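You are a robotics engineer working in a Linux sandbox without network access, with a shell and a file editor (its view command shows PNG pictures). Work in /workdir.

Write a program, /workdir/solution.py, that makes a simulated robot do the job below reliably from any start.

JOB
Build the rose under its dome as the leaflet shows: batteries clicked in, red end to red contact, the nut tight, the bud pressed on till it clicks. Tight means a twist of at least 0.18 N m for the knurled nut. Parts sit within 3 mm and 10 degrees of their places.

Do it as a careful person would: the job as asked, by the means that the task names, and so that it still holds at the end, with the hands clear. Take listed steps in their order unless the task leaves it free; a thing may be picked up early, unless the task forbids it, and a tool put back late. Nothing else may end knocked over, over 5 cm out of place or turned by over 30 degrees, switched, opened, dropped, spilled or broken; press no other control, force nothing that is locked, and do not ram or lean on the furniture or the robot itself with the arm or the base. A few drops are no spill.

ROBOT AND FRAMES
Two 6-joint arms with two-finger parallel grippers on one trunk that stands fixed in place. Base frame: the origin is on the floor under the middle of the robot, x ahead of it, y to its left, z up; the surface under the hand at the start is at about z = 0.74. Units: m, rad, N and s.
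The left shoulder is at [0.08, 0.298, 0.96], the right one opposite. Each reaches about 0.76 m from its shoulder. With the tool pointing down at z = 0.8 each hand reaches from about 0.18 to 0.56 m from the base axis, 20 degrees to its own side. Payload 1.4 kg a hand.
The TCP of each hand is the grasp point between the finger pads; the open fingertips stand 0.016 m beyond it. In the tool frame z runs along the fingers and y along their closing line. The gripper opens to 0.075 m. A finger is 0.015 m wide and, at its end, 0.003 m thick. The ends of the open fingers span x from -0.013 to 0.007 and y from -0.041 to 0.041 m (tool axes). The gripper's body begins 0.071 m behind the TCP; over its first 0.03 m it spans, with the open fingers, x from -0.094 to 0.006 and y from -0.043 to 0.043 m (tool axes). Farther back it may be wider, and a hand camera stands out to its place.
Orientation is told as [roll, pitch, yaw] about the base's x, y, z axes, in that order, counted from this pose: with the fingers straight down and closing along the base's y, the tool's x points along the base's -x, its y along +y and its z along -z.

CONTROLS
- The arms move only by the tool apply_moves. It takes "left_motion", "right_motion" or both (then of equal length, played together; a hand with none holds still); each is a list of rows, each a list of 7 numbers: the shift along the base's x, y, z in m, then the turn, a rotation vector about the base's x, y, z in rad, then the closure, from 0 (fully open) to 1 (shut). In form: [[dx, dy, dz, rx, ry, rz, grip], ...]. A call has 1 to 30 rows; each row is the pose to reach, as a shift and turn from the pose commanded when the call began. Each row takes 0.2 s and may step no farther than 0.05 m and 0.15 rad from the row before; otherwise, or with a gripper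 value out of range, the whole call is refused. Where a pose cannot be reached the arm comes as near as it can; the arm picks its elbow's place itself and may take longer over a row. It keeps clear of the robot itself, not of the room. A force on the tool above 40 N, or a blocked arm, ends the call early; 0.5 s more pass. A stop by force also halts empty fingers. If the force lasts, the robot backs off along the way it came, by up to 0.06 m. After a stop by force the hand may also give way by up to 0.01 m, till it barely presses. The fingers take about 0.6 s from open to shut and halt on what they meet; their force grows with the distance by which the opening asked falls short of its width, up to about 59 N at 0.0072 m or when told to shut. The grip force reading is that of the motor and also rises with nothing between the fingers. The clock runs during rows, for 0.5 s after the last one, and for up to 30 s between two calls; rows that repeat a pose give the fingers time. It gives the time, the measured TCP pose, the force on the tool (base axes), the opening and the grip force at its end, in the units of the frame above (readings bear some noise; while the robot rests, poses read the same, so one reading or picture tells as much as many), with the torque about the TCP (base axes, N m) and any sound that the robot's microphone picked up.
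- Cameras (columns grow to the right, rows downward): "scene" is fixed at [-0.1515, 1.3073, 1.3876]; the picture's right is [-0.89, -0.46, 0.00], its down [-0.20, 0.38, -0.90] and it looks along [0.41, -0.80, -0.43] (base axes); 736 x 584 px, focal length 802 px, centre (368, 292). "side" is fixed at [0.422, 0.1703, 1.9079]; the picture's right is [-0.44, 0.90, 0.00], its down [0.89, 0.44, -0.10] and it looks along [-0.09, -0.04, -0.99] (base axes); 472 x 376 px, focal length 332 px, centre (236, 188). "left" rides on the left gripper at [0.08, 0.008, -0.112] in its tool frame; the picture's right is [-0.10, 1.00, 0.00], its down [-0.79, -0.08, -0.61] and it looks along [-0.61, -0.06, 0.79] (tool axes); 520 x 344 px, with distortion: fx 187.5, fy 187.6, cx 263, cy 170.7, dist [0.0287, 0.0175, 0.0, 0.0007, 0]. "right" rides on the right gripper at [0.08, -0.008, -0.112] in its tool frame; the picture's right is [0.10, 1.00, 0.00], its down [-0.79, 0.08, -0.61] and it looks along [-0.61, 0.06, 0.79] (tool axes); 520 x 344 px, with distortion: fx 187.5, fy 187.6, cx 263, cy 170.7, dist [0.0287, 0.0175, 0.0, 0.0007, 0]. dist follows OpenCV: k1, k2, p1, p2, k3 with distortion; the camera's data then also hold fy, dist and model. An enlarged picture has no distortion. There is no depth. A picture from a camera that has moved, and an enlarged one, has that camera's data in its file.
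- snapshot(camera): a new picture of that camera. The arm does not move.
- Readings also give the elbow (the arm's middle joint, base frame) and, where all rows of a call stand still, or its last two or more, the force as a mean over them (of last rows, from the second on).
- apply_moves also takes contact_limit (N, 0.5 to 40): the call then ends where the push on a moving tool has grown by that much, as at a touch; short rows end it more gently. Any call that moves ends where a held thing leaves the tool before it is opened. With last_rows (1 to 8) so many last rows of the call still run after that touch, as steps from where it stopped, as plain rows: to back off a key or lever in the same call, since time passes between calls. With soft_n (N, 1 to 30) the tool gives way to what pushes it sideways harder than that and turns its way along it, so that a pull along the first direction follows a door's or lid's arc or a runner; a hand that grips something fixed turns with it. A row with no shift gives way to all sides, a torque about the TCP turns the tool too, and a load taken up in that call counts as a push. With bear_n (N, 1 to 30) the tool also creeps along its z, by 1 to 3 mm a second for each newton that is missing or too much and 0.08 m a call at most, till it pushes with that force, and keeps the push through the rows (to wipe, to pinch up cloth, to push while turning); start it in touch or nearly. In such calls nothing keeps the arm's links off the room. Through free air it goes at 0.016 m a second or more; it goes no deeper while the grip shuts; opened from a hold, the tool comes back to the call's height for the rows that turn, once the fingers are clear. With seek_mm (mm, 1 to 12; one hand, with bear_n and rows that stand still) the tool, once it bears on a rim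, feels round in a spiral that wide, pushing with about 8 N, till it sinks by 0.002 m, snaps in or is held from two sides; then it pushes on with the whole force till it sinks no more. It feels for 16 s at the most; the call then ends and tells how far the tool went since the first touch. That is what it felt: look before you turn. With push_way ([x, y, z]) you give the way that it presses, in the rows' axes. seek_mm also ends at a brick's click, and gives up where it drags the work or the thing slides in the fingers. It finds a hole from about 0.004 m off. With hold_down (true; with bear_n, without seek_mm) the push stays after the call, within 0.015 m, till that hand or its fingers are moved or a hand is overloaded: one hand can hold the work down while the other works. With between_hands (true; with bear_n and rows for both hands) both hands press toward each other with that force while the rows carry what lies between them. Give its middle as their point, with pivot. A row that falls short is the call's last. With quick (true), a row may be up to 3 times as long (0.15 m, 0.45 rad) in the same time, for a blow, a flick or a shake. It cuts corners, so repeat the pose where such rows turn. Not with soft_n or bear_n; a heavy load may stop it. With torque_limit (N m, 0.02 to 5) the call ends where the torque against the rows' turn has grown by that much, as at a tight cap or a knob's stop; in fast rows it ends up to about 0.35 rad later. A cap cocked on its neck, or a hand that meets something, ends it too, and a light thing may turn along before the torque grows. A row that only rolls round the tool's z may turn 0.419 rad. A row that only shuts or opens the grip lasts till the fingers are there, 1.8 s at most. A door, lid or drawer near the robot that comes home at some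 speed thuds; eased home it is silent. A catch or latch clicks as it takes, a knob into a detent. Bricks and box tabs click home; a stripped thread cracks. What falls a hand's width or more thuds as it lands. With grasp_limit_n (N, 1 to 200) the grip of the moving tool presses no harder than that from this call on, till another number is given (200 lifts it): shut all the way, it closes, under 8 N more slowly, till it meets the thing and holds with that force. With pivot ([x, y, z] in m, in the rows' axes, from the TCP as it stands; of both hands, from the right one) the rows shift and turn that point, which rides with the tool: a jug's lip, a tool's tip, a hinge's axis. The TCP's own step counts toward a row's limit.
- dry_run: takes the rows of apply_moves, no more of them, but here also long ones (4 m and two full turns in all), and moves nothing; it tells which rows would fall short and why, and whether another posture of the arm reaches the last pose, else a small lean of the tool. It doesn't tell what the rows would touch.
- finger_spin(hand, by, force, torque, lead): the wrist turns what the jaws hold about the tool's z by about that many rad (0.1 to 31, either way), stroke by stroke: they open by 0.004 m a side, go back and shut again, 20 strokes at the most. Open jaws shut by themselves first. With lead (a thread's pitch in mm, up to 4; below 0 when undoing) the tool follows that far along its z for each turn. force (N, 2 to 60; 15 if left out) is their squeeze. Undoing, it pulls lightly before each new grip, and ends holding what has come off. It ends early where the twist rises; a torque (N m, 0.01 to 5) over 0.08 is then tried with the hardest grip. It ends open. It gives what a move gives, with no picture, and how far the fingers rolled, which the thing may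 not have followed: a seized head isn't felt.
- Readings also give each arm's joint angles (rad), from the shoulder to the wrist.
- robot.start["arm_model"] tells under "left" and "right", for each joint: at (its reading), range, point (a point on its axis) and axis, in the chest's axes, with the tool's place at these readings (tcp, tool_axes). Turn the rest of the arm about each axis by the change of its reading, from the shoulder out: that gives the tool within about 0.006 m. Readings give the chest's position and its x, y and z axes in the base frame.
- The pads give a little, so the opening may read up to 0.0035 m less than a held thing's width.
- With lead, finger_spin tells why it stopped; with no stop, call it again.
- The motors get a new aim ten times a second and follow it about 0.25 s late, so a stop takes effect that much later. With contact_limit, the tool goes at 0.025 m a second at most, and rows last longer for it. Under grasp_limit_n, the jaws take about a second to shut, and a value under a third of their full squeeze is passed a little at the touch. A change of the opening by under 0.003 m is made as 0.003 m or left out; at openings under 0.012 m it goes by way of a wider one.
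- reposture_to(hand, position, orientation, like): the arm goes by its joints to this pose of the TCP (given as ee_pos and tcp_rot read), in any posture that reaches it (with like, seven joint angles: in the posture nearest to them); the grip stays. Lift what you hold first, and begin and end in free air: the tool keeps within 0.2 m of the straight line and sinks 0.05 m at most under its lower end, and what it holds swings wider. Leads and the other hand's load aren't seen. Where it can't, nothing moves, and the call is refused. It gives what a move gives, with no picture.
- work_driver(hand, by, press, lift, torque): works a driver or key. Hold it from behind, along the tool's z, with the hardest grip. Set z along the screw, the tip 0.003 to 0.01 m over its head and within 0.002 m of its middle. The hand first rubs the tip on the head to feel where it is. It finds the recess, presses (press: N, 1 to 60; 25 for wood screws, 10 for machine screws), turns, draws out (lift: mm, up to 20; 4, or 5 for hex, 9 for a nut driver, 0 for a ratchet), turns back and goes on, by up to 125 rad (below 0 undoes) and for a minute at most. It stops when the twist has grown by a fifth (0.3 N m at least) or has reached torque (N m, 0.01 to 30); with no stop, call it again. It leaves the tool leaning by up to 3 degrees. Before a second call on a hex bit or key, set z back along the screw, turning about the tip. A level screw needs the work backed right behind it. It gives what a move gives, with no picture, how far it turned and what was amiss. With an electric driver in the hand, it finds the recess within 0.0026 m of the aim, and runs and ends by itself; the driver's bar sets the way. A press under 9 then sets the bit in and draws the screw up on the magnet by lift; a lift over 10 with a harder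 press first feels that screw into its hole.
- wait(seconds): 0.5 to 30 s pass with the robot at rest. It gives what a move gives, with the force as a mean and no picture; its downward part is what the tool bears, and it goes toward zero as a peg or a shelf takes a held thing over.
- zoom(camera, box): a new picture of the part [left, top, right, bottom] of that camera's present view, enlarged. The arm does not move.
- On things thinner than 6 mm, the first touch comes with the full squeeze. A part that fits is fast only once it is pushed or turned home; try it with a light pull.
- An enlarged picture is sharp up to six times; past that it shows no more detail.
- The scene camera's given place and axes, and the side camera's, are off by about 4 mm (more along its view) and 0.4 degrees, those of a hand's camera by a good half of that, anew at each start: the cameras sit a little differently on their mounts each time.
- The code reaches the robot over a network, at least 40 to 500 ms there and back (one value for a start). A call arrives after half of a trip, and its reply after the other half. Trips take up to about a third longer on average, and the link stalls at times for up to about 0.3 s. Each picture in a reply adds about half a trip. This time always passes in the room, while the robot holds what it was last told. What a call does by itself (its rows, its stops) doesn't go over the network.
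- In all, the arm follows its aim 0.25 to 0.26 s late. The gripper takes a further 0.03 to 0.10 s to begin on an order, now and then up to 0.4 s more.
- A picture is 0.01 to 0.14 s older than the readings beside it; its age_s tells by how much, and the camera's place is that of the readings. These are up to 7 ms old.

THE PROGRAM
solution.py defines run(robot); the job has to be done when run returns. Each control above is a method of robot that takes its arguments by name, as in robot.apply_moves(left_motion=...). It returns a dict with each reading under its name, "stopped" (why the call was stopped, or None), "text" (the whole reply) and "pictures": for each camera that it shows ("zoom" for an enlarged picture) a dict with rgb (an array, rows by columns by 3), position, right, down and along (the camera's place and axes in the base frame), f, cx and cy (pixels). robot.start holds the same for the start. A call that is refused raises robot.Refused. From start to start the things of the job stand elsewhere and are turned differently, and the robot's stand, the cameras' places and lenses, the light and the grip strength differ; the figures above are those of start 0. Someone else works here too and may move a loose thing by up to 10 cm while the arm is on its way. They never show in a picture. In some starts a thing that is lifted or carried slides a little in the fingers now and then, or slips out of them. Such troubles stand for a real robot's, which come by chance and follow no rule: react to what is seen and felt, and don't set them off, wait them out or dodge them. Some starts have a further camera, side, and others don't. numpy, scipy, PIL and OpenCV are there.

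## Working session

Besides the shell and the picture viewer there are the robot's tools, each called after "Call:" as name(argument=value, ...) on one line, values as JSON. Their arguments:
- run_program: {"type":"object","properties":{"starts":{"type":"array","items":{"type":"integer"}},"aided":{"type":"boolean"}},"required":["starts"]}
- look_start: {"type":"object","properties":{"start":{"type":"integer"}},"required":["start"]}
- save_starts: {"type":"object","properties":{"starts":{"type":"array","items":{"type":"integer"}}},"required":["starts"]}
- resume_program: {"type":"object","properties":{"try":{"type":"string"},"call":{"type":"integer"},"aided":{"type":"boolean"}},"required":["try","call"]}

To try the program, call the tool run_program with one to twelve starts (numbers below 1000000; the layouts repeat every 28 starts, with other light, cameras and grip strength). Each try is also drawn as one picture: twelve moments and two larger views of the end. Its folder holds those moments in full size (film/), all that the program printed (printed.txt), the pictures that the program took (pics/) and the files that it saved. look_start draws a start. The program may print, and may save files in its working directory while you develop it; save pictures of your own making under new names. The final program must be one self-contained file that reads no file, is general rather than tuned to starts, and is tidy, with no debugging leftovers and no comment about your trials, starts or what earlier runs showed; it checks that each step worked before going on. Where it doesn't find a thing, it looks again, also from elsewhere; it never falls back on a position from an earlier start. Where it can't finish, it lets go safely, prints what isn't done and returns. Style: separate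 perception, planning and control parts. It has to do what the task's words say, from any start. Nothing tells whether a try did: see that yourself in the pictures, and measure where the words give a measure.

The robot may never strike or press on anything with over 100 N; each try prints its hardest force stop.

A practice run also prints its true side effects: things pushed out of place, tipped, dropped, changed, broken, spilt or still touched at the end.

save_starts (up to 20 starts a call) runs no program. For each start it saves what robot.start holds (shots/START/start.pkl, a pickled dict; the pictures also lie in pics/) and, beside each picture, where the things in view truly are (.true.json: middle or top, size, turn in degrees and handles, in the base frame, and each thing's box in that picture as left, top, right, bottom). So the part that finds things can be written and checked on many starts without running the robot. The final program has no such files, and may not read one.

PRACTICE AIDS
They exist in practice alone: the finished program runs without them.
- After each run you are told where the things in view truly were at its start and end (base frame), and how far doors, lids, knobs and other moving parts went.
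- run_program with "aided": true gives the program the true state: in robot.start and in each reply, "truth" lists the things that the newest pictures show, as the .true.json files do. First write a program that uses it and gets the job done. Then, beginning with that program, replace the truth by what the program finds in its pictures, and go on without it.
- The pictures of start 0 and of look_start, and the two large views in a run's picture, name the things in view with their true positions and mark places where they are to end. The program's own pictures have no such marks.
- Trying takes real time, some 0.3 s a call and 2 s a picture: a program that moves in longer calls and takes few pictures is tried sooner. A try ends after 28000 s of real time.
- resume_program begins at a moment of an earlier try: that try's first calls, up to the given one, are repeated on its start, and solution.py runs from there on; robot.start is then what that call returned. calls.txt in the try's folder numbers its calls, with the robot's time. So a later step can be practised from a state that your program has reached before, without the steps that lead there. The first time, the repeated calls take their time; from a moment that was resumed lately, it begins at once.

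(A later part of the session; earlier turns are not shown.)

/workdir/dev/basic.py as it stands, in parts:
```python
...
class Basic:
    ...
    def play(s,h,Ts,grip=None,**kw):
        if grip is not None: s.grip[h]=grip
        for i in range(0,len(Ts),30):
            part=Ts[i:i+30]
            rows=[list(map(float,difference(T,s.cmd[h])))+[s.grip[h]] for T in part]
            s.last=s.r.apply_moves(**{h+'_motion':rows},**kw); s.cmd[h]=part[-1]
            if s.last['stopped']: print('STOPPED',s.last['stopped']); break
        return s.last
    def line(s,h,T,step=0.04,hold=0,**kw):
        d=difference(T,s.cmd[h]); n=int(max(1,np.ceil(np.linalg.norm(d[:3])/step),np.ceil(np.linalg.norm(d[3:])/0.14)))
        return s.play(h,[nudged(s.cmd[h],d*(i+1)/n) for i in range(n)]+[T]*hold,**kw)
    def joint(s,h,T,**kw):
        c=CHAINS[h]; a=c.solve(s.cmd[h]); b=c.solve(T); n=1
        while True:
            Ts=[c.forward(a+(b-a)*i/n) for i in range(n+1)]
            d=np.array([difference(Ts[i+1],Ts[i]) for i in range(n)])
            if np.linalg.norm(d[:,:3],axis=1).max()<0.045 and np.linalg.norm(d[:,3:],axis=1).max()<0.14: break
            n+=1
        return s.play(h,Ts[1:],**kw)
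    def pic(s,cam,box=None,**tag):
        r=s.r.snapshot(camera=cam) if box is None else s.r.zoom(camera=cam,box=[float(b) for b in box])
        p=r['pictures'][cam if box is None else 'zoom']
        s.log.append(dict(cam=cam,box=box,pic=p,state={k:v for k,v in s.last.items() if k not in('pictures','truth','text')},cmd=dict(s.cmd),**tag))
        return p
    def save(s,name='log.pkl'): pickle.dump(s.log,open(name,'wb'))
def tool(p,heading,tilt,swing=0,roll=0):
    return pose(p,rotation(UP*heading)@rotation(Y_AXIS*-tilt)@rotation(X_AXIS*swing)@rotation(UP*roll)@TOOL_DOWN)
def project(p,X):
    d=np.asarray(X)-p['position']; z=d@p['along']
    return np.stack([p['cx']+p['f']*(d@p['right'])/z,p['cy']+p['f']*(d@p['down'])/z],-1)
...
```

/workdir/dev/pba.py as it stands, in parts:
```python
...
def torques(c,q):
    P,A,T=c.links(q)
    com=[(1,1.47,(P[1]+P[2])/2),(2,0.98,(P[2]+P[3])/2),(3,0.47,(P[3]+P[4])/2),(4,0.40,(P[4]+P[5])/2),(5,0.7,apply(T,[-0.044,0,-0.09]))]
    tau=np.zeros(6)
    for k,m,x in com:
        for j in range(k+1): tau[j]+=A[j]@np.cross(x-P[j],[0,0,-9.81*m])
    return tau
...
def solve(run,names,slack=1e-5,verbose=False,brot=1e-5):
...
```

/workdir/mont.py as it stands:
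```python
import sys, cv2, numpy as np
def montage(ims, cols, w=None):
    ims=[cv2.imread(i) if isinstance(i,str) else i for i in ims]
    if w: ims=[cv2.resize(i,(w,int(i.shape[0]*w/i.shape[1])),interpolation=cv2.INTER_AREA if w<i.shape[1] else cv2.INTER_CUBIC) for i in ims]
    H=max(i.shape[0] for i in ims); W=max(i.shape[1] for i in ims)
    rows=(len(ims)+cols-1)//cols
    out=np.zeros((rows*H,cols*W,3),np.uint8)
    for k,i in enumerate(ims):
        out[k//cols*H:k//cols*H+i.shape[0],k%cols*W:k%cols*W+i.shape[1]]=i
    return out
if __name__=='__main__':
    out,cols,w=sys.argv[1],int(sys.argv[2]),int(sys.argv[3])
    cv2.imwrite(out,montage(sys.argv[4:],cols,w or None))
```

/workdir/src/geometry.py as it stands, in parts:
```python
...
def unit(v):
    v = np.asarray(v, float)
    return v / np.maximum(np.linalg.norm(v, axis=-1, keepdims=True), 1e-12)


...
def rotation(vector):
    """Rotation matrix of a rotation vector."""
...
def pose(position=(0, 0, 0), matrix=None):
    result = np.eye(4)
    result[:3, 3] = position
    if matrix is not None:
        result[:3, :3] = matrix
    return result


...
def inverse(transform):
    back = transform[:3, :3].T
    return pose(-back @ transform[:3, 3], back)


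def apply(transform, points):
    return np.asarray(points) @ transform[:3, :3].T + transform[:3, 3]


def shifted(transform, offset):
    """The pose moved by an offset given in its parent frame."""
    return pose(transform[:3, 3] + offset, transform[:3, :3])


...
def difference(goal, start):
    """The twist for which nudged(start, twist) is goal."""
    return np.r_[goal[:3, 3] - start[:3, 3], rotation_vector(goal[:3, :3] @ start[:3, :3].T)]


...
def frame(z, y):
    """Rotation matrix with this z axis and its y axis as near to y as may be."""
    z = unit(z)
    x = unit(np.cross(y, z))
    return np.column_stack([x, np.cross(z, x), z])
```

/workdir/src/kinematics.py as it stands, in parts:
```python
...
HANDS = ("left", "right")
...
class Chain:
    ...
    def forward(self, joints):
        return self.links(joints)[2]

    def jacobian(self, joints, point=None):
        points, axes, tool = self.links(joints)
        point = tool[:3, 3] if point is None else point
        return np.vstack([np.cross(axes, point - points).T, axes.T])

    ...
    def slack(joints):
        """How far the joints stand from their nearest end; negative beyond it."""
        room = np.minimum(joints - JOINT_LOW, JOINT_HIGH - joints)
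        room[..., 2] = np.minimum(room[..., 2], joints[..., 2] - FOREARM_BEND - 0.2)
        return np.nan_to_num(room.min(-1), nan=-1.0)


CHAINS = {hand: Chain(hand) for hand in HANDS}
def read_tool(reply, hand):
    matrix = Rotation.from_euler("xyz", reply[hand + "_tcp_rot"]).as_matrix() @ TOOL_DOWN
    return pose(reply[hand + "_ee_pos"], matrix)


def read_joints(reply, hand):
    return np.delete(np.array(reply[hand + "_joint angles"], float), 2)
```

```bash
cd /workdir; cat >> dev/basic.py <<'E'
MOUNT={h:pose([0.0797,0.0079*s,-0.1116],np.array([[-0.0973*s,0.9953,0],[-0.7873,-0.077*s,-0.6117],[-0.6089,-0.0595*s,0.7911]]).T) for h,s in (('left',1),('right',-1))}
def boxpts(lo,hi,st=0.012):
    g=np.stack(np.meshgrid(*[np.linspace(a,b,int((b-a)/st)+2) for a,b in zip(lo,hi)]),-1).reshape(-1,3); return g
def crude_gripper(w):
    P=[boxpts([-0.1,-0.06,-0.11],[0.01,0.06,-0.06]),boxpts([-0.08,-0.035,-0.28],[-0.01,0.035,-0.11],0.02),boxpts([0.0,-0.012,-0.125],[0.075,0.012,-0.105]),boxpts([0.065,-0.025,-0.14],[0.11,0.025,-0.095])]
    for z in np.linspace(-0.06,0.016,8):
        u=(0.016-z)/0.076
        for s in (1,-1): P.append(boxpts([-0.013-0.08*u,w/2,z],[0.007,w/2+0.003+0.03*u,z+1e-4])*[1,s,1])
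    return np.vstack(P)
def crude_clear(T,G,obst):
    P=apply(T,G); low=np.full(len(P),0.772)
    for x,y,r,z in obst: low=np.where(np.hypot(P[:,0]-x,P[:,1]-y)<r+0.03,np.maximum(low,z+0.022),low)
    low=np.where((P[:,0]>0.62),np.maximum(low,0.78+(P[:,0]-0.62)*1.8),low); low=np.where(P[:,0]<0.2,np.maximum(low,0.92),low)
    return (P[:,2]>low).all()
def crude_go(b,h,T,G,obst):
    c=CHAINS[h]
    def ok(A,B):
        a,q=c.solve(A),c.solve(B)
        return c.slack(a)>0 and c.slack(q)>0.02 and all(crude_clear(c.forward(a+(q-a)*u),G,obst) for u in np.linspace(0.05,1,20))
    A=b.cmd[h]
    if ok(A,T): b.joint(h,T); return True
    def up(A,k):
        q=c.solve(A); q[1]-=k; q[3]+=0.3*k; q[3]=min(q[3],1.45); return c.forward(q)
    for k in (0.1,0.2,0.35,0.5,0.7):
        A1,T1=up(A,k),up(T,k)
        if ok(A,A1) and ok(A1,T1) and ok(T1,T): b.joint(h,A1); b.joint(h,T1); b.joint(h,T); return True
    return False
def aim(h,X,d,az,el,v,spin):
    """tool pose whose camera sees X at distance d from azimuth/elevation, v rad above the optical axis"""
    ray=-np.array([np.cos(el)*np.cos(az),np.cos(el)*np.sin(az),np.sin(el)])
    R=frame(ray,[-np.cos(az),-np.sin(az),0.3])@rotation(UP*spin)@rotation(X_AXIS*-v)
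    return pose(X-ray*d,R)@inverse(MOUNT[h])
def zoom_on(b,cam,X,size,**tag):
    if cam in HANDS:
        C=read_tool(b.last,cam)@MOUNT[cam]; y=apply(inverse(C),X); f=187.5; W,H=520,344; cx,cy=263,170.7; x=y[:2]/y[2]; r2=x@x; x=x*(1+.0287*r2+.0175*r2*r2); u,v=cx+f*x[0],cy+f*x[1]; hh=max(f*size/y[2]*(1+r2)**.5,H/6.5)
    else:
        p=b.r.start['pictures'][cam]; u,v=project(p,X); H,W=p['rgb'].shape[:2]; hh=max(p['f']*size/((X-p['position'])@p['along']),H/6.5)
    hh=min(hh,H); ww=hh*W/H; l=np.clip(u-ww/2,0,W-ww); t=np.clip(v-hh/2,0,H-hh)
    return b.pic(cam,[l,t,l+ww,t+hh],**tag)
E
cat > solution.py <<'E'
import sys; sys.path.insert(0,'/workdir/dev')
from basic import *
def run(robot):
    b=Basic(robot); rng=np.random.default_rng(2); t0=time.time()
    park={h:tool([0.2,0.55*CHAINS[h].side,1.02],CHAINS[h].side*0.9,0.3) for h in HANDS}
    for h in HANDS: b.joint(h,park[h])
    obst=[(.435,.11,.076,.794),(.445,.286,.005,.855),(.51,-.219,.061,.922),(.289,.586,.03,.78),(.564,.14,.02,.775),(.313,.496,.02,.772),(.4,.72,.1,.77)]
    G=crude_gripper(0.075)
    parts={'left':[('base',[.435,.11,.767],.19,.2),('leaf',[.272,.208,.749],.085,.12),('petal',[.391,.445,.748],.085,.12),('calyx',[.313,.496,.761],.06,.11),('lring',[.289,.586,.76],.085,.12),('stem',[.445,.286,.845],.05,.1),('sring',[.564,.14,.757],.065,.12),('bud',[.58,.295,.748],.06,.12)],
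           'right':[('petal2',[.291,.068,.748],.085,.12),('cover',[.331,-.187,.747],.14,.16),('battery',[.505,-.085,.747],.08,.12),('nut',[.555,-.108,.745],.06,.12),('dome',[.51,-.219,.84],.24,.22)]}
    for h in HANDS:
        c=CHAINS[h]
        for name,X,size,dmin in parts[h]:
            X=np.array(X); cands=[]
            for i in range(2500):
                az,el=rng.uniform(-np.pi,np.pi),rng.uniform(0.1,1.55); d=dmin*rng.uniform(1,1.7)
                T=aim(h,X,d,az,el,rng.uniform(0.3,0.5),rng.uniform(-1.2,1.2))
                if c.slack(c.solve(T))>0.08 and crude_clear(T,G,obst): cands.append((T,unit((T@MOUNT[h])[:3,3]-X),d))
            chosen=[max(cands,key=lambda k:k[1][2]-k[2]*.3)]
            while len(chosen)<(8 if name in('leaf','petal','base','lring') else 5 if name in ('sring','calyx','petal2') else 3):
                chosen.append(max(cands,key=lambda k:min(np.linalg.norm(k[1]-o[1]) for o in chosen)-k[2]*2))
            while chosen:
                i=int(np.argmin([abs(c.solve(k[0])-c.solve(b.cmd[h])).max() for k in chosen])); T=chosen.pop(i)[0]
                if not crude_go(b,h,T,G,obst): print('no path',name); continue
                b.last=robot.wait(seconds=0.5); b.pic(h,part=name); zoom_on(b,h,X,size,part=name)
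            for cam in ('scene','side'): pass
        crude_go(b,h,park[h],G,obst) or print('no park')
        b.save()
    for h in HANDS:
        for name,X,size,dmin in parts[h]:
            for cam in ('scene','side'): zoom_on(b,cam,np.array(X),size,part=name)
    # gripper views
    P=np.array([0.36,0.42,0.93])
    for grip in (0,1):
        for roll in ((-1.1,0.47) if grip==0 else (0.47,2.04-.3,-1.1)):
            T=tool(P,0.0,0,0,roll); b.joint('left',T,grip=grip); b.last=robot.wait(seconds=1)
            zoom_on(b,'scene',P+[0,0,.08],.3,part='grip'); zoom_on(b,'scene',P+[0,0,.01],.1,part='grip')
        b.pic('left',part='self'); zoom_on(b,'left',P,.08,part='self')
    b.save(); print(time.time()-t0)
E
```

```text
(no output)
```

Call:
run_program(starts=[0])

```text
start 0: the program ran to its end; ended at 395 s after 392 calls; force stops 0; side effects: none; picture: runs/007_start0/film.png
truly, at the start (base frame, m): dome base middle [0.435, 0.11, 0.767], turned -95.0 degrees; battery cover middle [0.331, -0.187, 0.747], turned 110.0 degrees; rose stem middle [0.445, 0.286, 0.799], turned -89.0 degrees; rose leaf middle [0.224, 0.495, 0.745], turned -115.0 degrees; rose leaf middle [0.272, 0.208, 0.745], turned 107.0 degrees; rose leaf middle [0.27, 0.378, 0.755], turned -164.0 degrees; rose calyx middle [0.313, 0.496, 0.761], turned -114.0 degrees; outer petal middle [0.62, 0.534, 0.744], turned 78.0 degrees; outer petal middle [0.391, 0.445, 0.744], turned -83.0 degrees; outer petal middle [0.612, 0.494, 0.744], turned -141.0 degrees; outer petal middle [0.291, 0.068, 0.744], turned 89.0 degrees; large petal ring middle [0.289, 0.586, 0.76], turned 100.0 degrees; small petal ring middle [0.564, 0.14, 0.757], turned -157.0 degrees; clear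 dome middle [0.51, -0.219, 0.831], turned -50.0 degrees; battery middle [0.546, 0.022, 0.747], turned -74.0 degrees; battery middle [0.505, -0.085, 0.747], turned 146.0 degrees
truly, at the end (base frame, m): dome base middle [0.435, 0.11, 0.767], turned -95.0 degrees; battery cover middle [0.268, -0.153, 0.747], turned 108.0 degrees; rose stem middle [0.445, 0.286, 0.799], turned -89.0 degrees; rose leaf middle [0.224, 0.495, 0.745], turned -115.0 degrees; rose leaf middle [0.272, 0.208, 0.745], turned 107.0 degrees; rose leaf middle [0.27, 0.378, 0.755], turned -164.0 degrees; rose calyx middle [0.313, 0.496, 0.761], turned -114.0 degrees; outer petal middle [0.62, 0.534, 0.744], turned 78.0 degrees; outer petal middle [0.391, 0.445, 0.744], turned -83.0 degrees; outer petal middle [0.612, 0.494, 0.744], turned -141.0 degrees; outer petal middle [0.291, 0.068, 0.744], turned 89.0 degrees; large petal ring middle [0.289, 0.586, 0.76], turned 100.0 degrees; small petal ring middle [0.564, 0.14, 0.757], turned -157.0 degrees; clear dome middle [0.51, -0.219, 0.831], turned -50.0 degrees; battery middle [0.546, 0.022, 0.747], turned -74.0 degrees; battery middle [0.505, -0.085, 0.747], turned 146.0 degrees
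no path petal
280.70137786865234
```

```bash
cd /workdir; cat > dev/show.py <<'E'
import sys,pickle,cv2; sys.path.insert(0,'/workdir')
from mont import montage
log=pickle.load(open(sys.argv[1]+'/log.pkl','rb')); names=sys.argv[4:]
ims=[]
for i,e in enumerate(log):
    if e.get('part') in names and e['box'] is not None:
        im=e['pic']['rgb'][:,:,::-1].copy(); cv2.putText(im,str(i),(4,20),0,.7,(255,255,0),2); ims.append(im)
cv2.imwrite('/workdir/tmp/a.jpg',montage(ims,int(sys.argv[2]),int(sys.argv[3]) or None),[1,90])
E
python3 dev/show.py runs/007_start0 4 500 grip self
```

```text
(no output)
```

View /workdir/tmp/a.jpg

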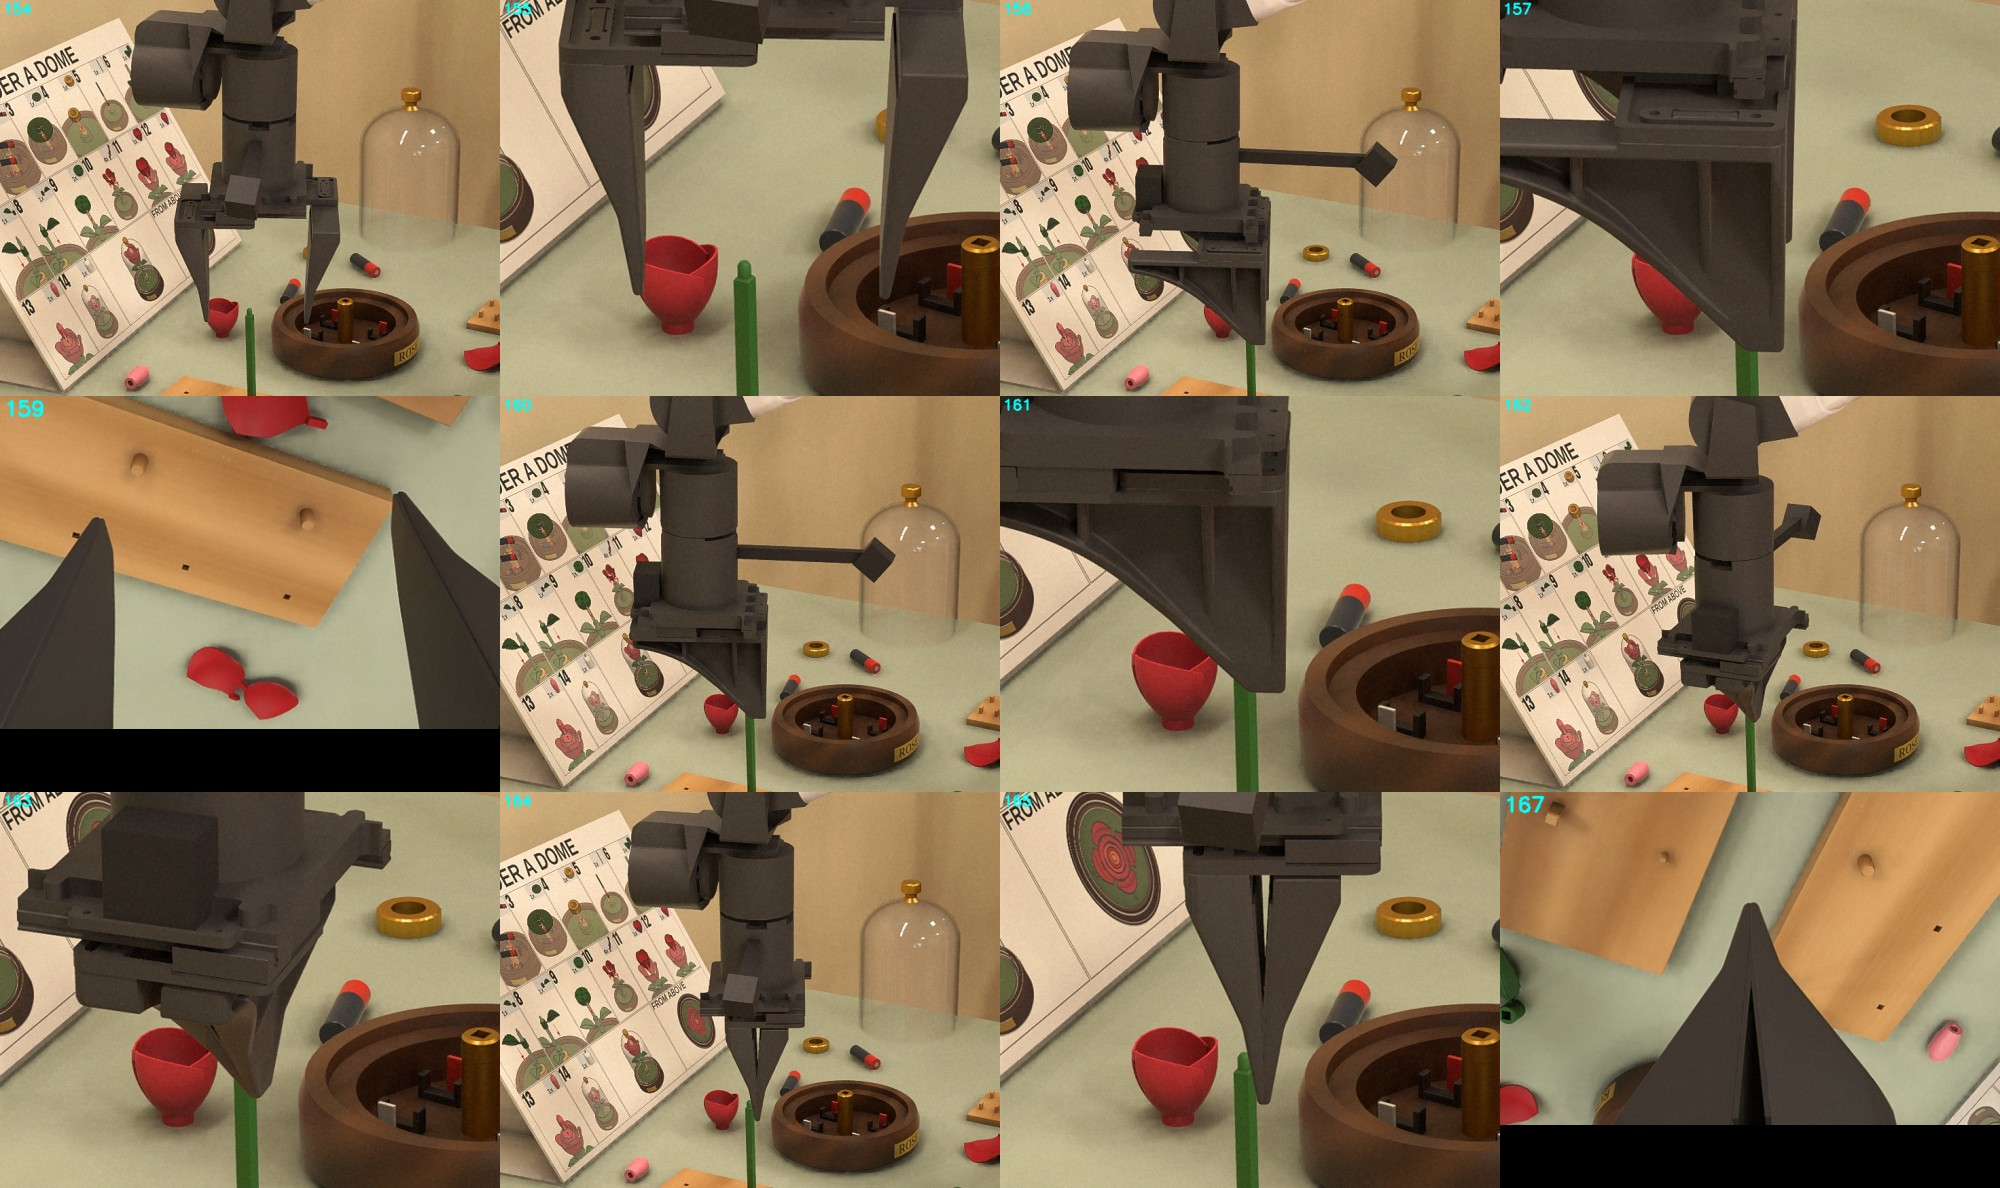

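```bash
cd /workdir; python3 dev/show.py runs/007_start0 4 490 leaf petal petal2; cp tmp/a.jpg tmp/b.jpg; python3 dev/show.py runs/007_start0 4 490 calyx lring sring
```

```text
(no output)
```

View /workdir/tmp/b.jpg

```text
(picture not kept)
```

View /workdir/tmp/a.jpg

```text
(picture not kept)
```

```bash
cd /workdir
python3 dev/show.py runs/007_start0 5 380 base stem bud nut dome battery
```

```text
(no output)
```

View /workdir/tmp/a.jpg

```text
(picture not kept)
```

```bash
cd /workdir; cat > dev/t_stiff.py <<'E'
import sys; sys.path.insert(0,'/workdir/dev')
from pba import *
for run in ('006_start0','006_start28'):
  log=pickle.load(open(f'runs/{run}/sfm.pkl','rb'))[0]
  for h in HANDS:
    c=CHAINS[h]; L=[e for e in log if e['cam']==h]
    q=np.array([c.solve(e['T']@inverse(MOUNT[h])) for e in L]); qr=np.array([read_joints(e['state'],h) for e in L]); qc=np.array([c.solve(e['cmd'][h]) for e in L]); tau=np.array([torques(c,x) for x in q])
    print(run,h,'cam-vs-read',(np.median(q-qr,0)*1e3).round(1),(np.std(q-qr,0)*1e3).round(1))
    te=np.array([c.jacobian(x).T@np.r_[e['state'][h+'_mean force'],e['state'][h+'_torque']] for x,e in zip(q,L)])
    e=(qc-qr)[1:]; d=np.sign(np.diff(qc,axis=0)); te=te[1:]; tau=tau[1:]
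    for j in range(6):
        A=np.c_[d[:,j],tau[:,j],np.ones(len(e)),d[:,j]*abs(tau[:,j])]; w=np.linalg.lstsq(A,e[:,j],rcond=None)[0]
        B=np.c_[e[:,j],tau[:,j],np.ones(len(e))]; v=np.linalg.lstsq(B,te[:,j],rcond=None)[0]
        print(' j',j+1,'e=dir,tau,1,dir|tau| mrad',(w*1e3).round(1),'res',(np.std(e[:,j]-A@w)*1e3).round(1),'| tau_ext=e,tau,1',v.round(2),'res',np.std(te[:,j]-B@v).round(3),'tau rng',tau[:,j].min().round(1),tau[:,j].max().round(1))
E
python3 dev/t_stiff.py
```

```text
006_start0 left cam-vs-read [-2.6 -2.   1.9  0.5 -1.4 -1.8] [1.7 2.1 2.5 2.2 1.2 2. ]
 j 1 e=dir,tau,1,dir|tau| mrad [2.3 0.  0.2 0. ] res 3.6 | tau_ext=e,tau,1 [-28.47   0.    -0.03] res 0.329 tau rng 0.0 0.0
 j 2 e=dir,tau,1,dir|tau| mrad [ 2.7  0.2 -0.9  0.9] res 4.8 | tau_ext=e,tau,1 [12.83  0.04 -0.26] res 0.259 tau rng 0.5 12.0
 j 3 e=dir,tau,1,dir|tau| mrad [  0.7   3.1 -18.8   1.3] res 8.2 | tau_ext=e,tau,1 [-49.62  -0.32   1.85] res 0.608 tau rng 4.9 6.2
 j 4 e=dir,tau,1,dir|tau| mrad [ 3.9 -2.7  1.6  3.9] res 6.7 | tau_ext=e,tau,1 [16.95 -0.32  0.31] res 0.54 tau rng -0.1 1.3
 j 5 e=dir,tau,1,dir|tau| mrad [ 3.3 -0.3  0.1 11.6] res 3.1 | tau_ext=e,tau,1 [8.03 0.04 0.02] res 0.099 tau rng -0.3 0.4
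 j 6 e=dir,tau,1,dir|tau| mrad [ 5.6 -0.   0.  -0. ] res 4.5 | tau_ext=e,tau,1 [-5.96  0.   -0.01] res 0.088 tau rng -0.0 0.0
006_start0 right cam-vs-read [-0.2  0.2  0.3  0.5 -0.7 -0.5] [0.8 1.  1.3 1.1 0.8 0.8]
 j 1 e=dir,tau,1,dir|tau| mrad [ 2.4  0.  -1.2  0. ] res 3.4 | tau_ext=e,tau,1 [-16.71   0.     0.04] res 0.269 tau rng 0.0 0.0
 j 2 e=dir,tau,1,dir|tau| mrad [ 2.   0.3 -2.5  1.1] res 5.5 | tau_ext=e,tau,1 [22.12  0.01  0.02] res 0.204 tau rng -0.8 11.3
 j 3 e=dir,tau,1,dir|tau| mrad [ 18.2   3.7 -25.3  -1.6] res 6.9 | tau_ext=e,tau,1 [-63.04  -0.16   0.79] res 0.566 tau rng 4.8 6.4
 j 4 e=dir,tau,1,dir|tau| mrad [5.4 0.9 1.6 2.2] res 7.1 | tau_ext=e,tau,1 [31.82 -0.29  0.29] res 0.557 tau rng -0.2 1.3
 j 5 e=dir,tau,1,dir|tau| mrad [ 5.4 -2.4 -1.5  1.4] res 4.1 | tau_ext=e,tau,1 [-1.07  0.18 -0.03] res 0.114 tau rng -0.3 0.4
 j 6 e=dir,tau,1,dir|tau| mrad [ 5.6  0.  -0.6  0. ] res 3.8 | tau_ext=e,tau,1 [-4.1  -0.    0.01] res 0.093 tau rng -0.0 0.0
006_start28 left cam-vs-read [ 1.7 -3.   3.5  0.2  2.1  2.1] [2.  1.5 1.7 1.9 1.2 1.6]
 j 1 e=dir,tau,1,dir|tau| mrad [1.9 0.  1.8 0. ] res 3.2 | tau_ext=e,tau,1 [-18.69   0.     0.03] res 0.282 tau rng 0.0 0.0
 j 2 e=dir,tau,1,dir|tau| mrad [ 3.3 -0.   0.3  0.9] res 4.5 | tau_ext=e,tau,1 [ 5.63  0.04 -0.29] res 0.271 tau rng 0.6 12.1
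 j 3 e=dir,tau,1,dir|tau| mrad [-11.2   1.2  -8.8   3.4] res 6.3 | tau_ext=e,tau,1 [-56.9   -0.22   1.16] res 0.537 tau rng 4.9 6.2
 j 4 e=dir,tau,1,dir|tau| mrad [ 0.4 -7.1  5.4  6.6] res 6.0 | tau_ext=e,tau,1 [ 9.74 -0.28  0.21] res 0.526 tau rng -0.1 1.3
 j 5 e=dir,tau,1,dir|tau| mrad [4.1 0.8 1.1 8.3] res 3.3 | tau_ext=e,tau,1 [ 1.18 -0.08  0.02] res 0.096 tau rng -0.3 0.4
 j 6 e=dir,tau,1,dir|tau| mrad [ 5.6 -0.   0.4 -0. ] res 3.6 | tau_ext=e,tau,1 [-6.01 -0.   -0.01] res 0.087 tau rng -0.0 0.0
006_start28 right cam-vs-read [ 0.1  0.   0.3 -1.  -1.6 -0.5] [0.9 1.2 1.3 1.5 0.8 1. ]
 j 1 e=dir,tau,1,dir|tau| mrad [ 1.6  0.  -1.   0. ] res 3.1 | tau_ext=e,tau,1 [-16.56   0.     0.04] res 0.258 tau rng 0.0 0.0
 j 2 e=dir,tau,1,dir|tau| mrad [ 0.6  0.4 -2.2  1.3] res 5.1 | tau_ext=e,tau,1 [14.68  0.02 -0.06] res 0.186 tau rng -0.8 11.3
 j 3 e=dir,tau,1,dir|tau| mrad [  5.2   4.6 -32.7   0.9] res 8.9 | tau_ext=e,tau,1 [-40.88  -0.03   0.02] res 0.611 tau rng 4.8 6.4
 j 4 e=dir,tau,1,dir|tau| mrad [ 4.5 -2.6  4.9  5.1] res 7.4 | tau_ext=e,tau,1 [25.69 -0.07  0.11] res 0.512 tau rng -0.2 1.3
 j 5 e=dir,tau,1,dir|tau| mrad [ 4.2 -7.7 -0.2  1.6] res 3.0 | tau_ext=e,tau,1 [-3.67  0.07 -0.02] res 0.107 tau rng -0.3 0.4
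 j 6 e=dir,tau,1,dir|tau| mrad [ 4.8  0.  -1.5  0. ] res 3.5 | tau_ext=e,tau,1 [-4.08 -0.    0.01] res 0.092 tau rng -0.0 0.0
```

```bash
cd /workdir; python3 - <<'E'
import sys; sys.path.insert(0,'/workdir/dev')
from pba import *
log=pickle.load(open(f'runs/006_start0/sfm.pkl','rb'))[0]
for h in HANDS:
    c=CHAINS[h]; L=[e for e in log if e['cam']==h]
    for e in L[:9]:
        Tr=read_tool(e['state'],h); Tj=c.forward(read_joints(e['state'],h))
        print(h,(difference(inverse(Tr)@e['T'],MOUNT[h])*1e3).round(1),(difference(inverse(Tj)@e['T'],MOUNT[h])*1e3).round(1), read_joints(e['state'],h).round(2))
    print(np.std([difference(read_tool(e['state'],h),c.forward(read_joints(e['state'],h))) for e in L],0)*1e3)
E
cat > solution.py <<'E'
import sys; sys.path.insert(0,'/workdir/dev')
from basic import *
def run(robot):
    b=Basic(robot); t0=time.time(); h='right'; c=CHAINS[h]; out=[]
    def rec(tag):
        s=b.last; out.append(dict(tag=tag,qc=c.solve(b.cmd[h]),q=read_joints(s,h),T=read_tool(s,h),F=s.get(h+'_mean force',s[h+'_force']),M=s[h+'_torque'],t=s['t'],w=s[h+'_width'],gf=s[h+'_grip_force'],stopped=s['stopped']))
    T0=tool([0.42,-0.07,0.83],0.3,0.0); b.joint(h,shifted(T0,[0,0,.1]),grip=1); b.line(h,T0); q0=c.solve(T0)
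    for k in [1,2,3,4,5,6,7,8,7,6,5,4,3,2,1,0,-1,-2,-3,-4,-3,-2,-1,0,1,2,3,4]:
        b.play(h,[c.forward(q0+k*0.003*np.array([1,1,-1,1,1,1]))]); rec('step')
    for i in range(3): b.last=robot.wait(seconds=1); rec('wait')
    b.line(h,T0); rec('home')
    T1=tool([0.42,-0.07,0.77],0.3,0.0); b.line(h,T1,step=0.01); rec('low')
    for k in range(1,22):
        b.play(h,[shifted(T1,[0,0,-.002*k])]*3); rec('press')
    for k in range(20,0,-3):
        b.play(h,[shifted(T1,[0,0,-.002*k])]*3); rec('release')
    b.line(h,shifted(T1,[0,0,0.01])); rec('up')
    r=b.line(h,shifted(T1,[0,0,-0.03]),step=0.002,contact_limit=3); rec('contact'); print(r['text'])
    r=robot.apply_moves(right_motion=[[0,0,0,0,0,0,1]]*5); b.last=r; rec('still')
    r=robot.apply_moves(right_motion=[[0,0,0,0,0,0,1]]*15,bear_n=10); b.last=r; rec('bear'); print(r['text'])
    r=robot.apply_moves(right_motion=[[0,0,0,0,0,0,1]]*3); b.last=r; rec('still')
    r=robot.apply_moves(right_motion=[[0,0,.01,0,0,0,1],[0,0,.02,0,0,0,1],[0,0,.03,0,0,0,1]]); b.last=r; rec('up30')
    pickle.dump(out,open('out.pkl','wb')); print(time.time()-t0)
E
```

```text
left [ 0.7  0.6 -0.2  0.9 -0.2 -0.5] [ 0.8  0.5 -0.5 -0.1  2.  -0.5] [-0.34 -0.17  2.53 -0.12  1.22 -0.35]
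left [ 0.7  0.9 -0.1  0.5 -0.9 -0.9] [ 0.9  0.6  0.1  2.   0.1 -2.9] [-0.22  0.05  1.98  0.96  1.01 -0.61]
left [-1.   0.5  0.1 -1.3  0.2 -0.4] [-1.2  0.2  0.1 -0.1 -0.1 -1.6] [0.69 0.3  1.37 1.41 1.54 1.59]
left [-0.5  1.  -0.3 -1.2 -0.2 -0.5] [-1.   1.1  0.  -1.7 -1.2 -0.3] [0.74 0.24 1.73 0.47 1.7  1.48]
left [ 0.1  0.8 -0.2 -1.   0.1 -0.3] [-0.1  1.  -0.3 -0.9  1.2 -0.7] [0.56 0.53 0.98 1.26 1.56 0.84]
left [-1.   0.8 -0.7  0.   0.1 -0.4] [-1.   0.9 -0.5 -1.  -1.1 -0.2] [-0.63 -0.4   2.29  0.89  0.83  0.49]
left [ 0.7 -0.  -0.5 -0.6  0.2 -1.1] [ 0.9  0.2 -0.3  0.5  0.3 -0. ] [1.2  0.2  1.63 0.62 2.26 0.12]
left [ 0.9 -0.5 -0.2  0.4 -0.2  0.9] [ 1.1 -0.3 -0.3  0.6  0.7 -1.5] [ 1.21  0.5   1.32  0.79  2.17 -0.55]
left [ 0.8  0.4 -0.8 -0.7  0.4 -0.9] [ 0.9  0.5 -0.9 -0.6  1.  -0.5] [-0.11 -0.53  2.3   0.63  0.78 -0.42]
[0.2073 0.2591 0.2749 0.7626 1.1395 0.9205]
right [ 0.   0.1 -0.2 -0.   0.7  0. ] [ 0.  -0.1  0.  -1.2  1.  -0.9] [-0.61 -0.22  2.33  0.65  0.77 -1.32]
right [-0.5 -0.2 -0.1  0.6  0.5  0.1] [-0.1 -0.4 -0.1  0.5  0.9  0.4] [-0.12 -0.31  2.33  0.6   0.67  0.75]
right [-0.1 -0.1  0.2  0.5 -0.1 -0.7] [-0.3 -0.4  0.3  2.6  0.3 -0.2] [ 0.8  -0.31  2.46  0.32  1.73  1.44]
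right [0.1 0.2 0.5 0.3 0.2 0.9] [-0.3  0.1  0.2 -0.4 -2.   0.3] [ 0.61  0.02  1.82  1.04  1.42 -0.06]
right [ 0.  -0.2  0.2 -0.3  1.5 -1. ] [ 0.6 -0.5  0.2  1.3  1.6  1.1] [-0.2   0.43  1.27  0.88  1.22 -0.35]
right [-0.3 -0.3  0.1  1.3  1.3  0.4] [-0.5 -0.6  0.   1.7  0.8 -1. ] [1.05 0.05 1.98 0.21 2.02 1.26]
right [ 0.2  0.4  0.2 -0.4 -1.6 -1.1] [ 0.4  0.3  0.3 -1.  -1.  -0.2] [ 0.96  0.65  0.9   1.4   1.5  -1.39]
right [-0.3 -0.3  0.1  1.5 -0.5 -1.7] [-0.3  0.1  0.3  1.6 -0.8  0.3] [-0.25  0.3   1.37  1.03  1.52  1.55]
right [ 0.1 -0.2 -0.  -2.6 -1.1 -0.8] [ 0.1  0.2 -0.1 -1.5  0.8  0.6] [ 0.45 -0.17  2.    1.02  1.48 -1.05]
[0.2637 0.2669 0.3315 0.9693 1.2917 1.1033]
```

Call:
run_program(starts=[0])

```text
start 0: the program ran to its end; ended at 78 s after 69 calls; force stops 0; side effects: none; picture: runs/008_start0/film.png
truly, at the start (base frame, m): dome base middle [0.435, 0.11, 0.767], turned -95.0 degrees; battery cover middle [0.331, -0.187, 0.747], turned 110.0 degrees; rose stem middle [0.445, 0.286, 0.799], turned -89.0 degrees; rose leaf middle [0.224, 0.495, 0.745], turned -115.0 degrees; rose leaf middle [0.272, 0.208, 0.745], turned 107.0 degrees; rose leaf middle [0.27, 0.378, 0.755], turned -164.0 degrees; rose calyx middle [0.313, 0.496, 0.761], turned -114.0 degrees; outer petal middle [0.62, 0.534, 0.744], turned 78.0 degrees; outer petal middle [0.391, 0.445, 0.744], turned -83.0 degrees; outer petal middle [0.612, 0.494, 0.744], turned -141.0 degrees; outer petal middle [0.291, 0.068, 0.744], turned 89.0 degrees; large petal ring middle [0.289, 0.586, 0.76], turned 100.0 degrees; small petal ring middle [0.564, 0.14, 0.757], turned -157.0 degrees; clear dome middle [0.51, -0.219, 0.831], turned -50.0 degrees; battery middle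 [0.546, 0.022, 0.747], turned -74.0 degrees; battery middle [0.505, -0.085, 0.747], turned 146.0 degrees
truly, at the end (base frame, m): dome base middle [0.435, 0.11, 0.767], turned -95.0 degrees; battery cover middle [0.331, -0.187, 0.747], turned 110.0 degrees; rose stem middle [0.445, 0.286, 0.799], turned -89.0 degrees; rose leaf middle [0.224, 0.495, 0.745], turned -115.0 degrees; rose leaf middle [0.272, 0.208, 0.745], turned 107.0 degrees; rose leaf middle [0.27, 0.378, 0.755], turned -164.0 degrees; rose calyx middle [0.313, 0.496, 0.761], turned -114.0 degrees; outer petal middle [0.62, 0.534, 0.744], turned 78.0 degrees; outer petal middle [0.391, 0.445, 0.744], turned -83.0 degrees; outer petal middle [0.612, 0.494, 0.744], turned -141.0 degrees; outer petal middle [0.291, 0.068, 0.744], turned 89.0 degrees; large petal ring middle [0.289, 0.586, 0.76], turned 100.0 degrees; small petal ring middle [0.564, 0.14, 0.757], turned -157.0 degrees; clear dome middle [0.51, -0.219, 0.831], turned -50.0 degrees; battery middle [0.546, 0.022, 0.747], turned -74.0 degrees; battery middle [0.505, -0.085, 0.747], turned 146.0 degrees
STOPPED stopped in row 3 (right hand): the force on the tool changed by as much as was asked; the commanded pose now lies on the row's line, as far along as the tool got
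t: 70.0
left_ee_pos: [0.2902, 0.2679, 1.0154]
left_tcp_rot: [0.004, 0.002, -0.001]
left_force: [0.1, -1.0, 0.1]
left_torque: [0.02, 0.0, 0.01]
left_width: 0.075
left_grip_force: 0.1
left_joint angles: [0.119, 0.024, 0.0, 1.66, 1.459, 1.574, 0.119]
left_elbow: [0.086, 0.2969, 1.2239]
right_ee_pos: [0.4169, -0.0703, 0.7714]
right_tcp_rot: [-0.004, 0.016, 0.299]
right_force: [-0.4, -0.3, 0.4]
right_torque: [0.02, 0.03, -0.03]
right_width: 0.0
right_grip_force: 41.4
right_joint angles: [0.546, 0.972, 0.0, 1.237, 0.948, 1.571, 0.248]
right_elbow: [0.263, -0.1759, 1.109]
right joints allow a turn about the tool's z of: [1.745, -2.269]
chest position: [-0.0001, 0.0001, 0.9602]
chest axes: [[1.0, 0.0, 0.0], [0.0, 1.0, 0.0], [0.0, 0.0, 1.0]]
stopped in row 3 (right hand): the force on the tool changed by as much as was asked; the commanded pose now lies on the row's line, as far along as the tool got
t: 75.3
left_ee_pos: [0.2902, 0.2679, 1.0154]
left_tcp_rot: [0.004, 0.002, -0.001]
left_force: [-0.2, -0.3, -0.4]
left_mean force: [-0.07, 0.07, 0.05]
left_torque: [-0.02, 0.01, 0.01]
left_width: 0.075
left_grip_force: 0.1
left_joint angles: [0.119, 0.024, 0.0, 1.66, 1.459, 1.574, 0.119]
left_elbow: [0.086, 0.2969, 1.2239]
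right_ee_pos: [0.42, -0.0689, 0.7542]
right_tcp_rot: [0.0, 0.0, 0.298]
right_force: [-1.4, -0.4, 10.6]
right_mean force: [-1.2, -0.69, 6.0]
right_torque: [-0.05, 0.0, 0.02]
right_width: 0.0
right_grip_force: 42.7
right_joint angles: [0.546, 1.002, 0.0, 1.251, 0.89, 1.571, 0.248]
right_elbow: [0.2671, -0.1739, 1.1021]
right joints allow a turn about the tool's z of: [1.745, -2.269]
chest position: [-0.0002, 0.0001, 0.9602]
chest axes: [[1.0, 0.0, 0.0001], [0.0, 1.0, 0.0], [-0.0001, 0.0, 1.0]]
32.34521222114563
```

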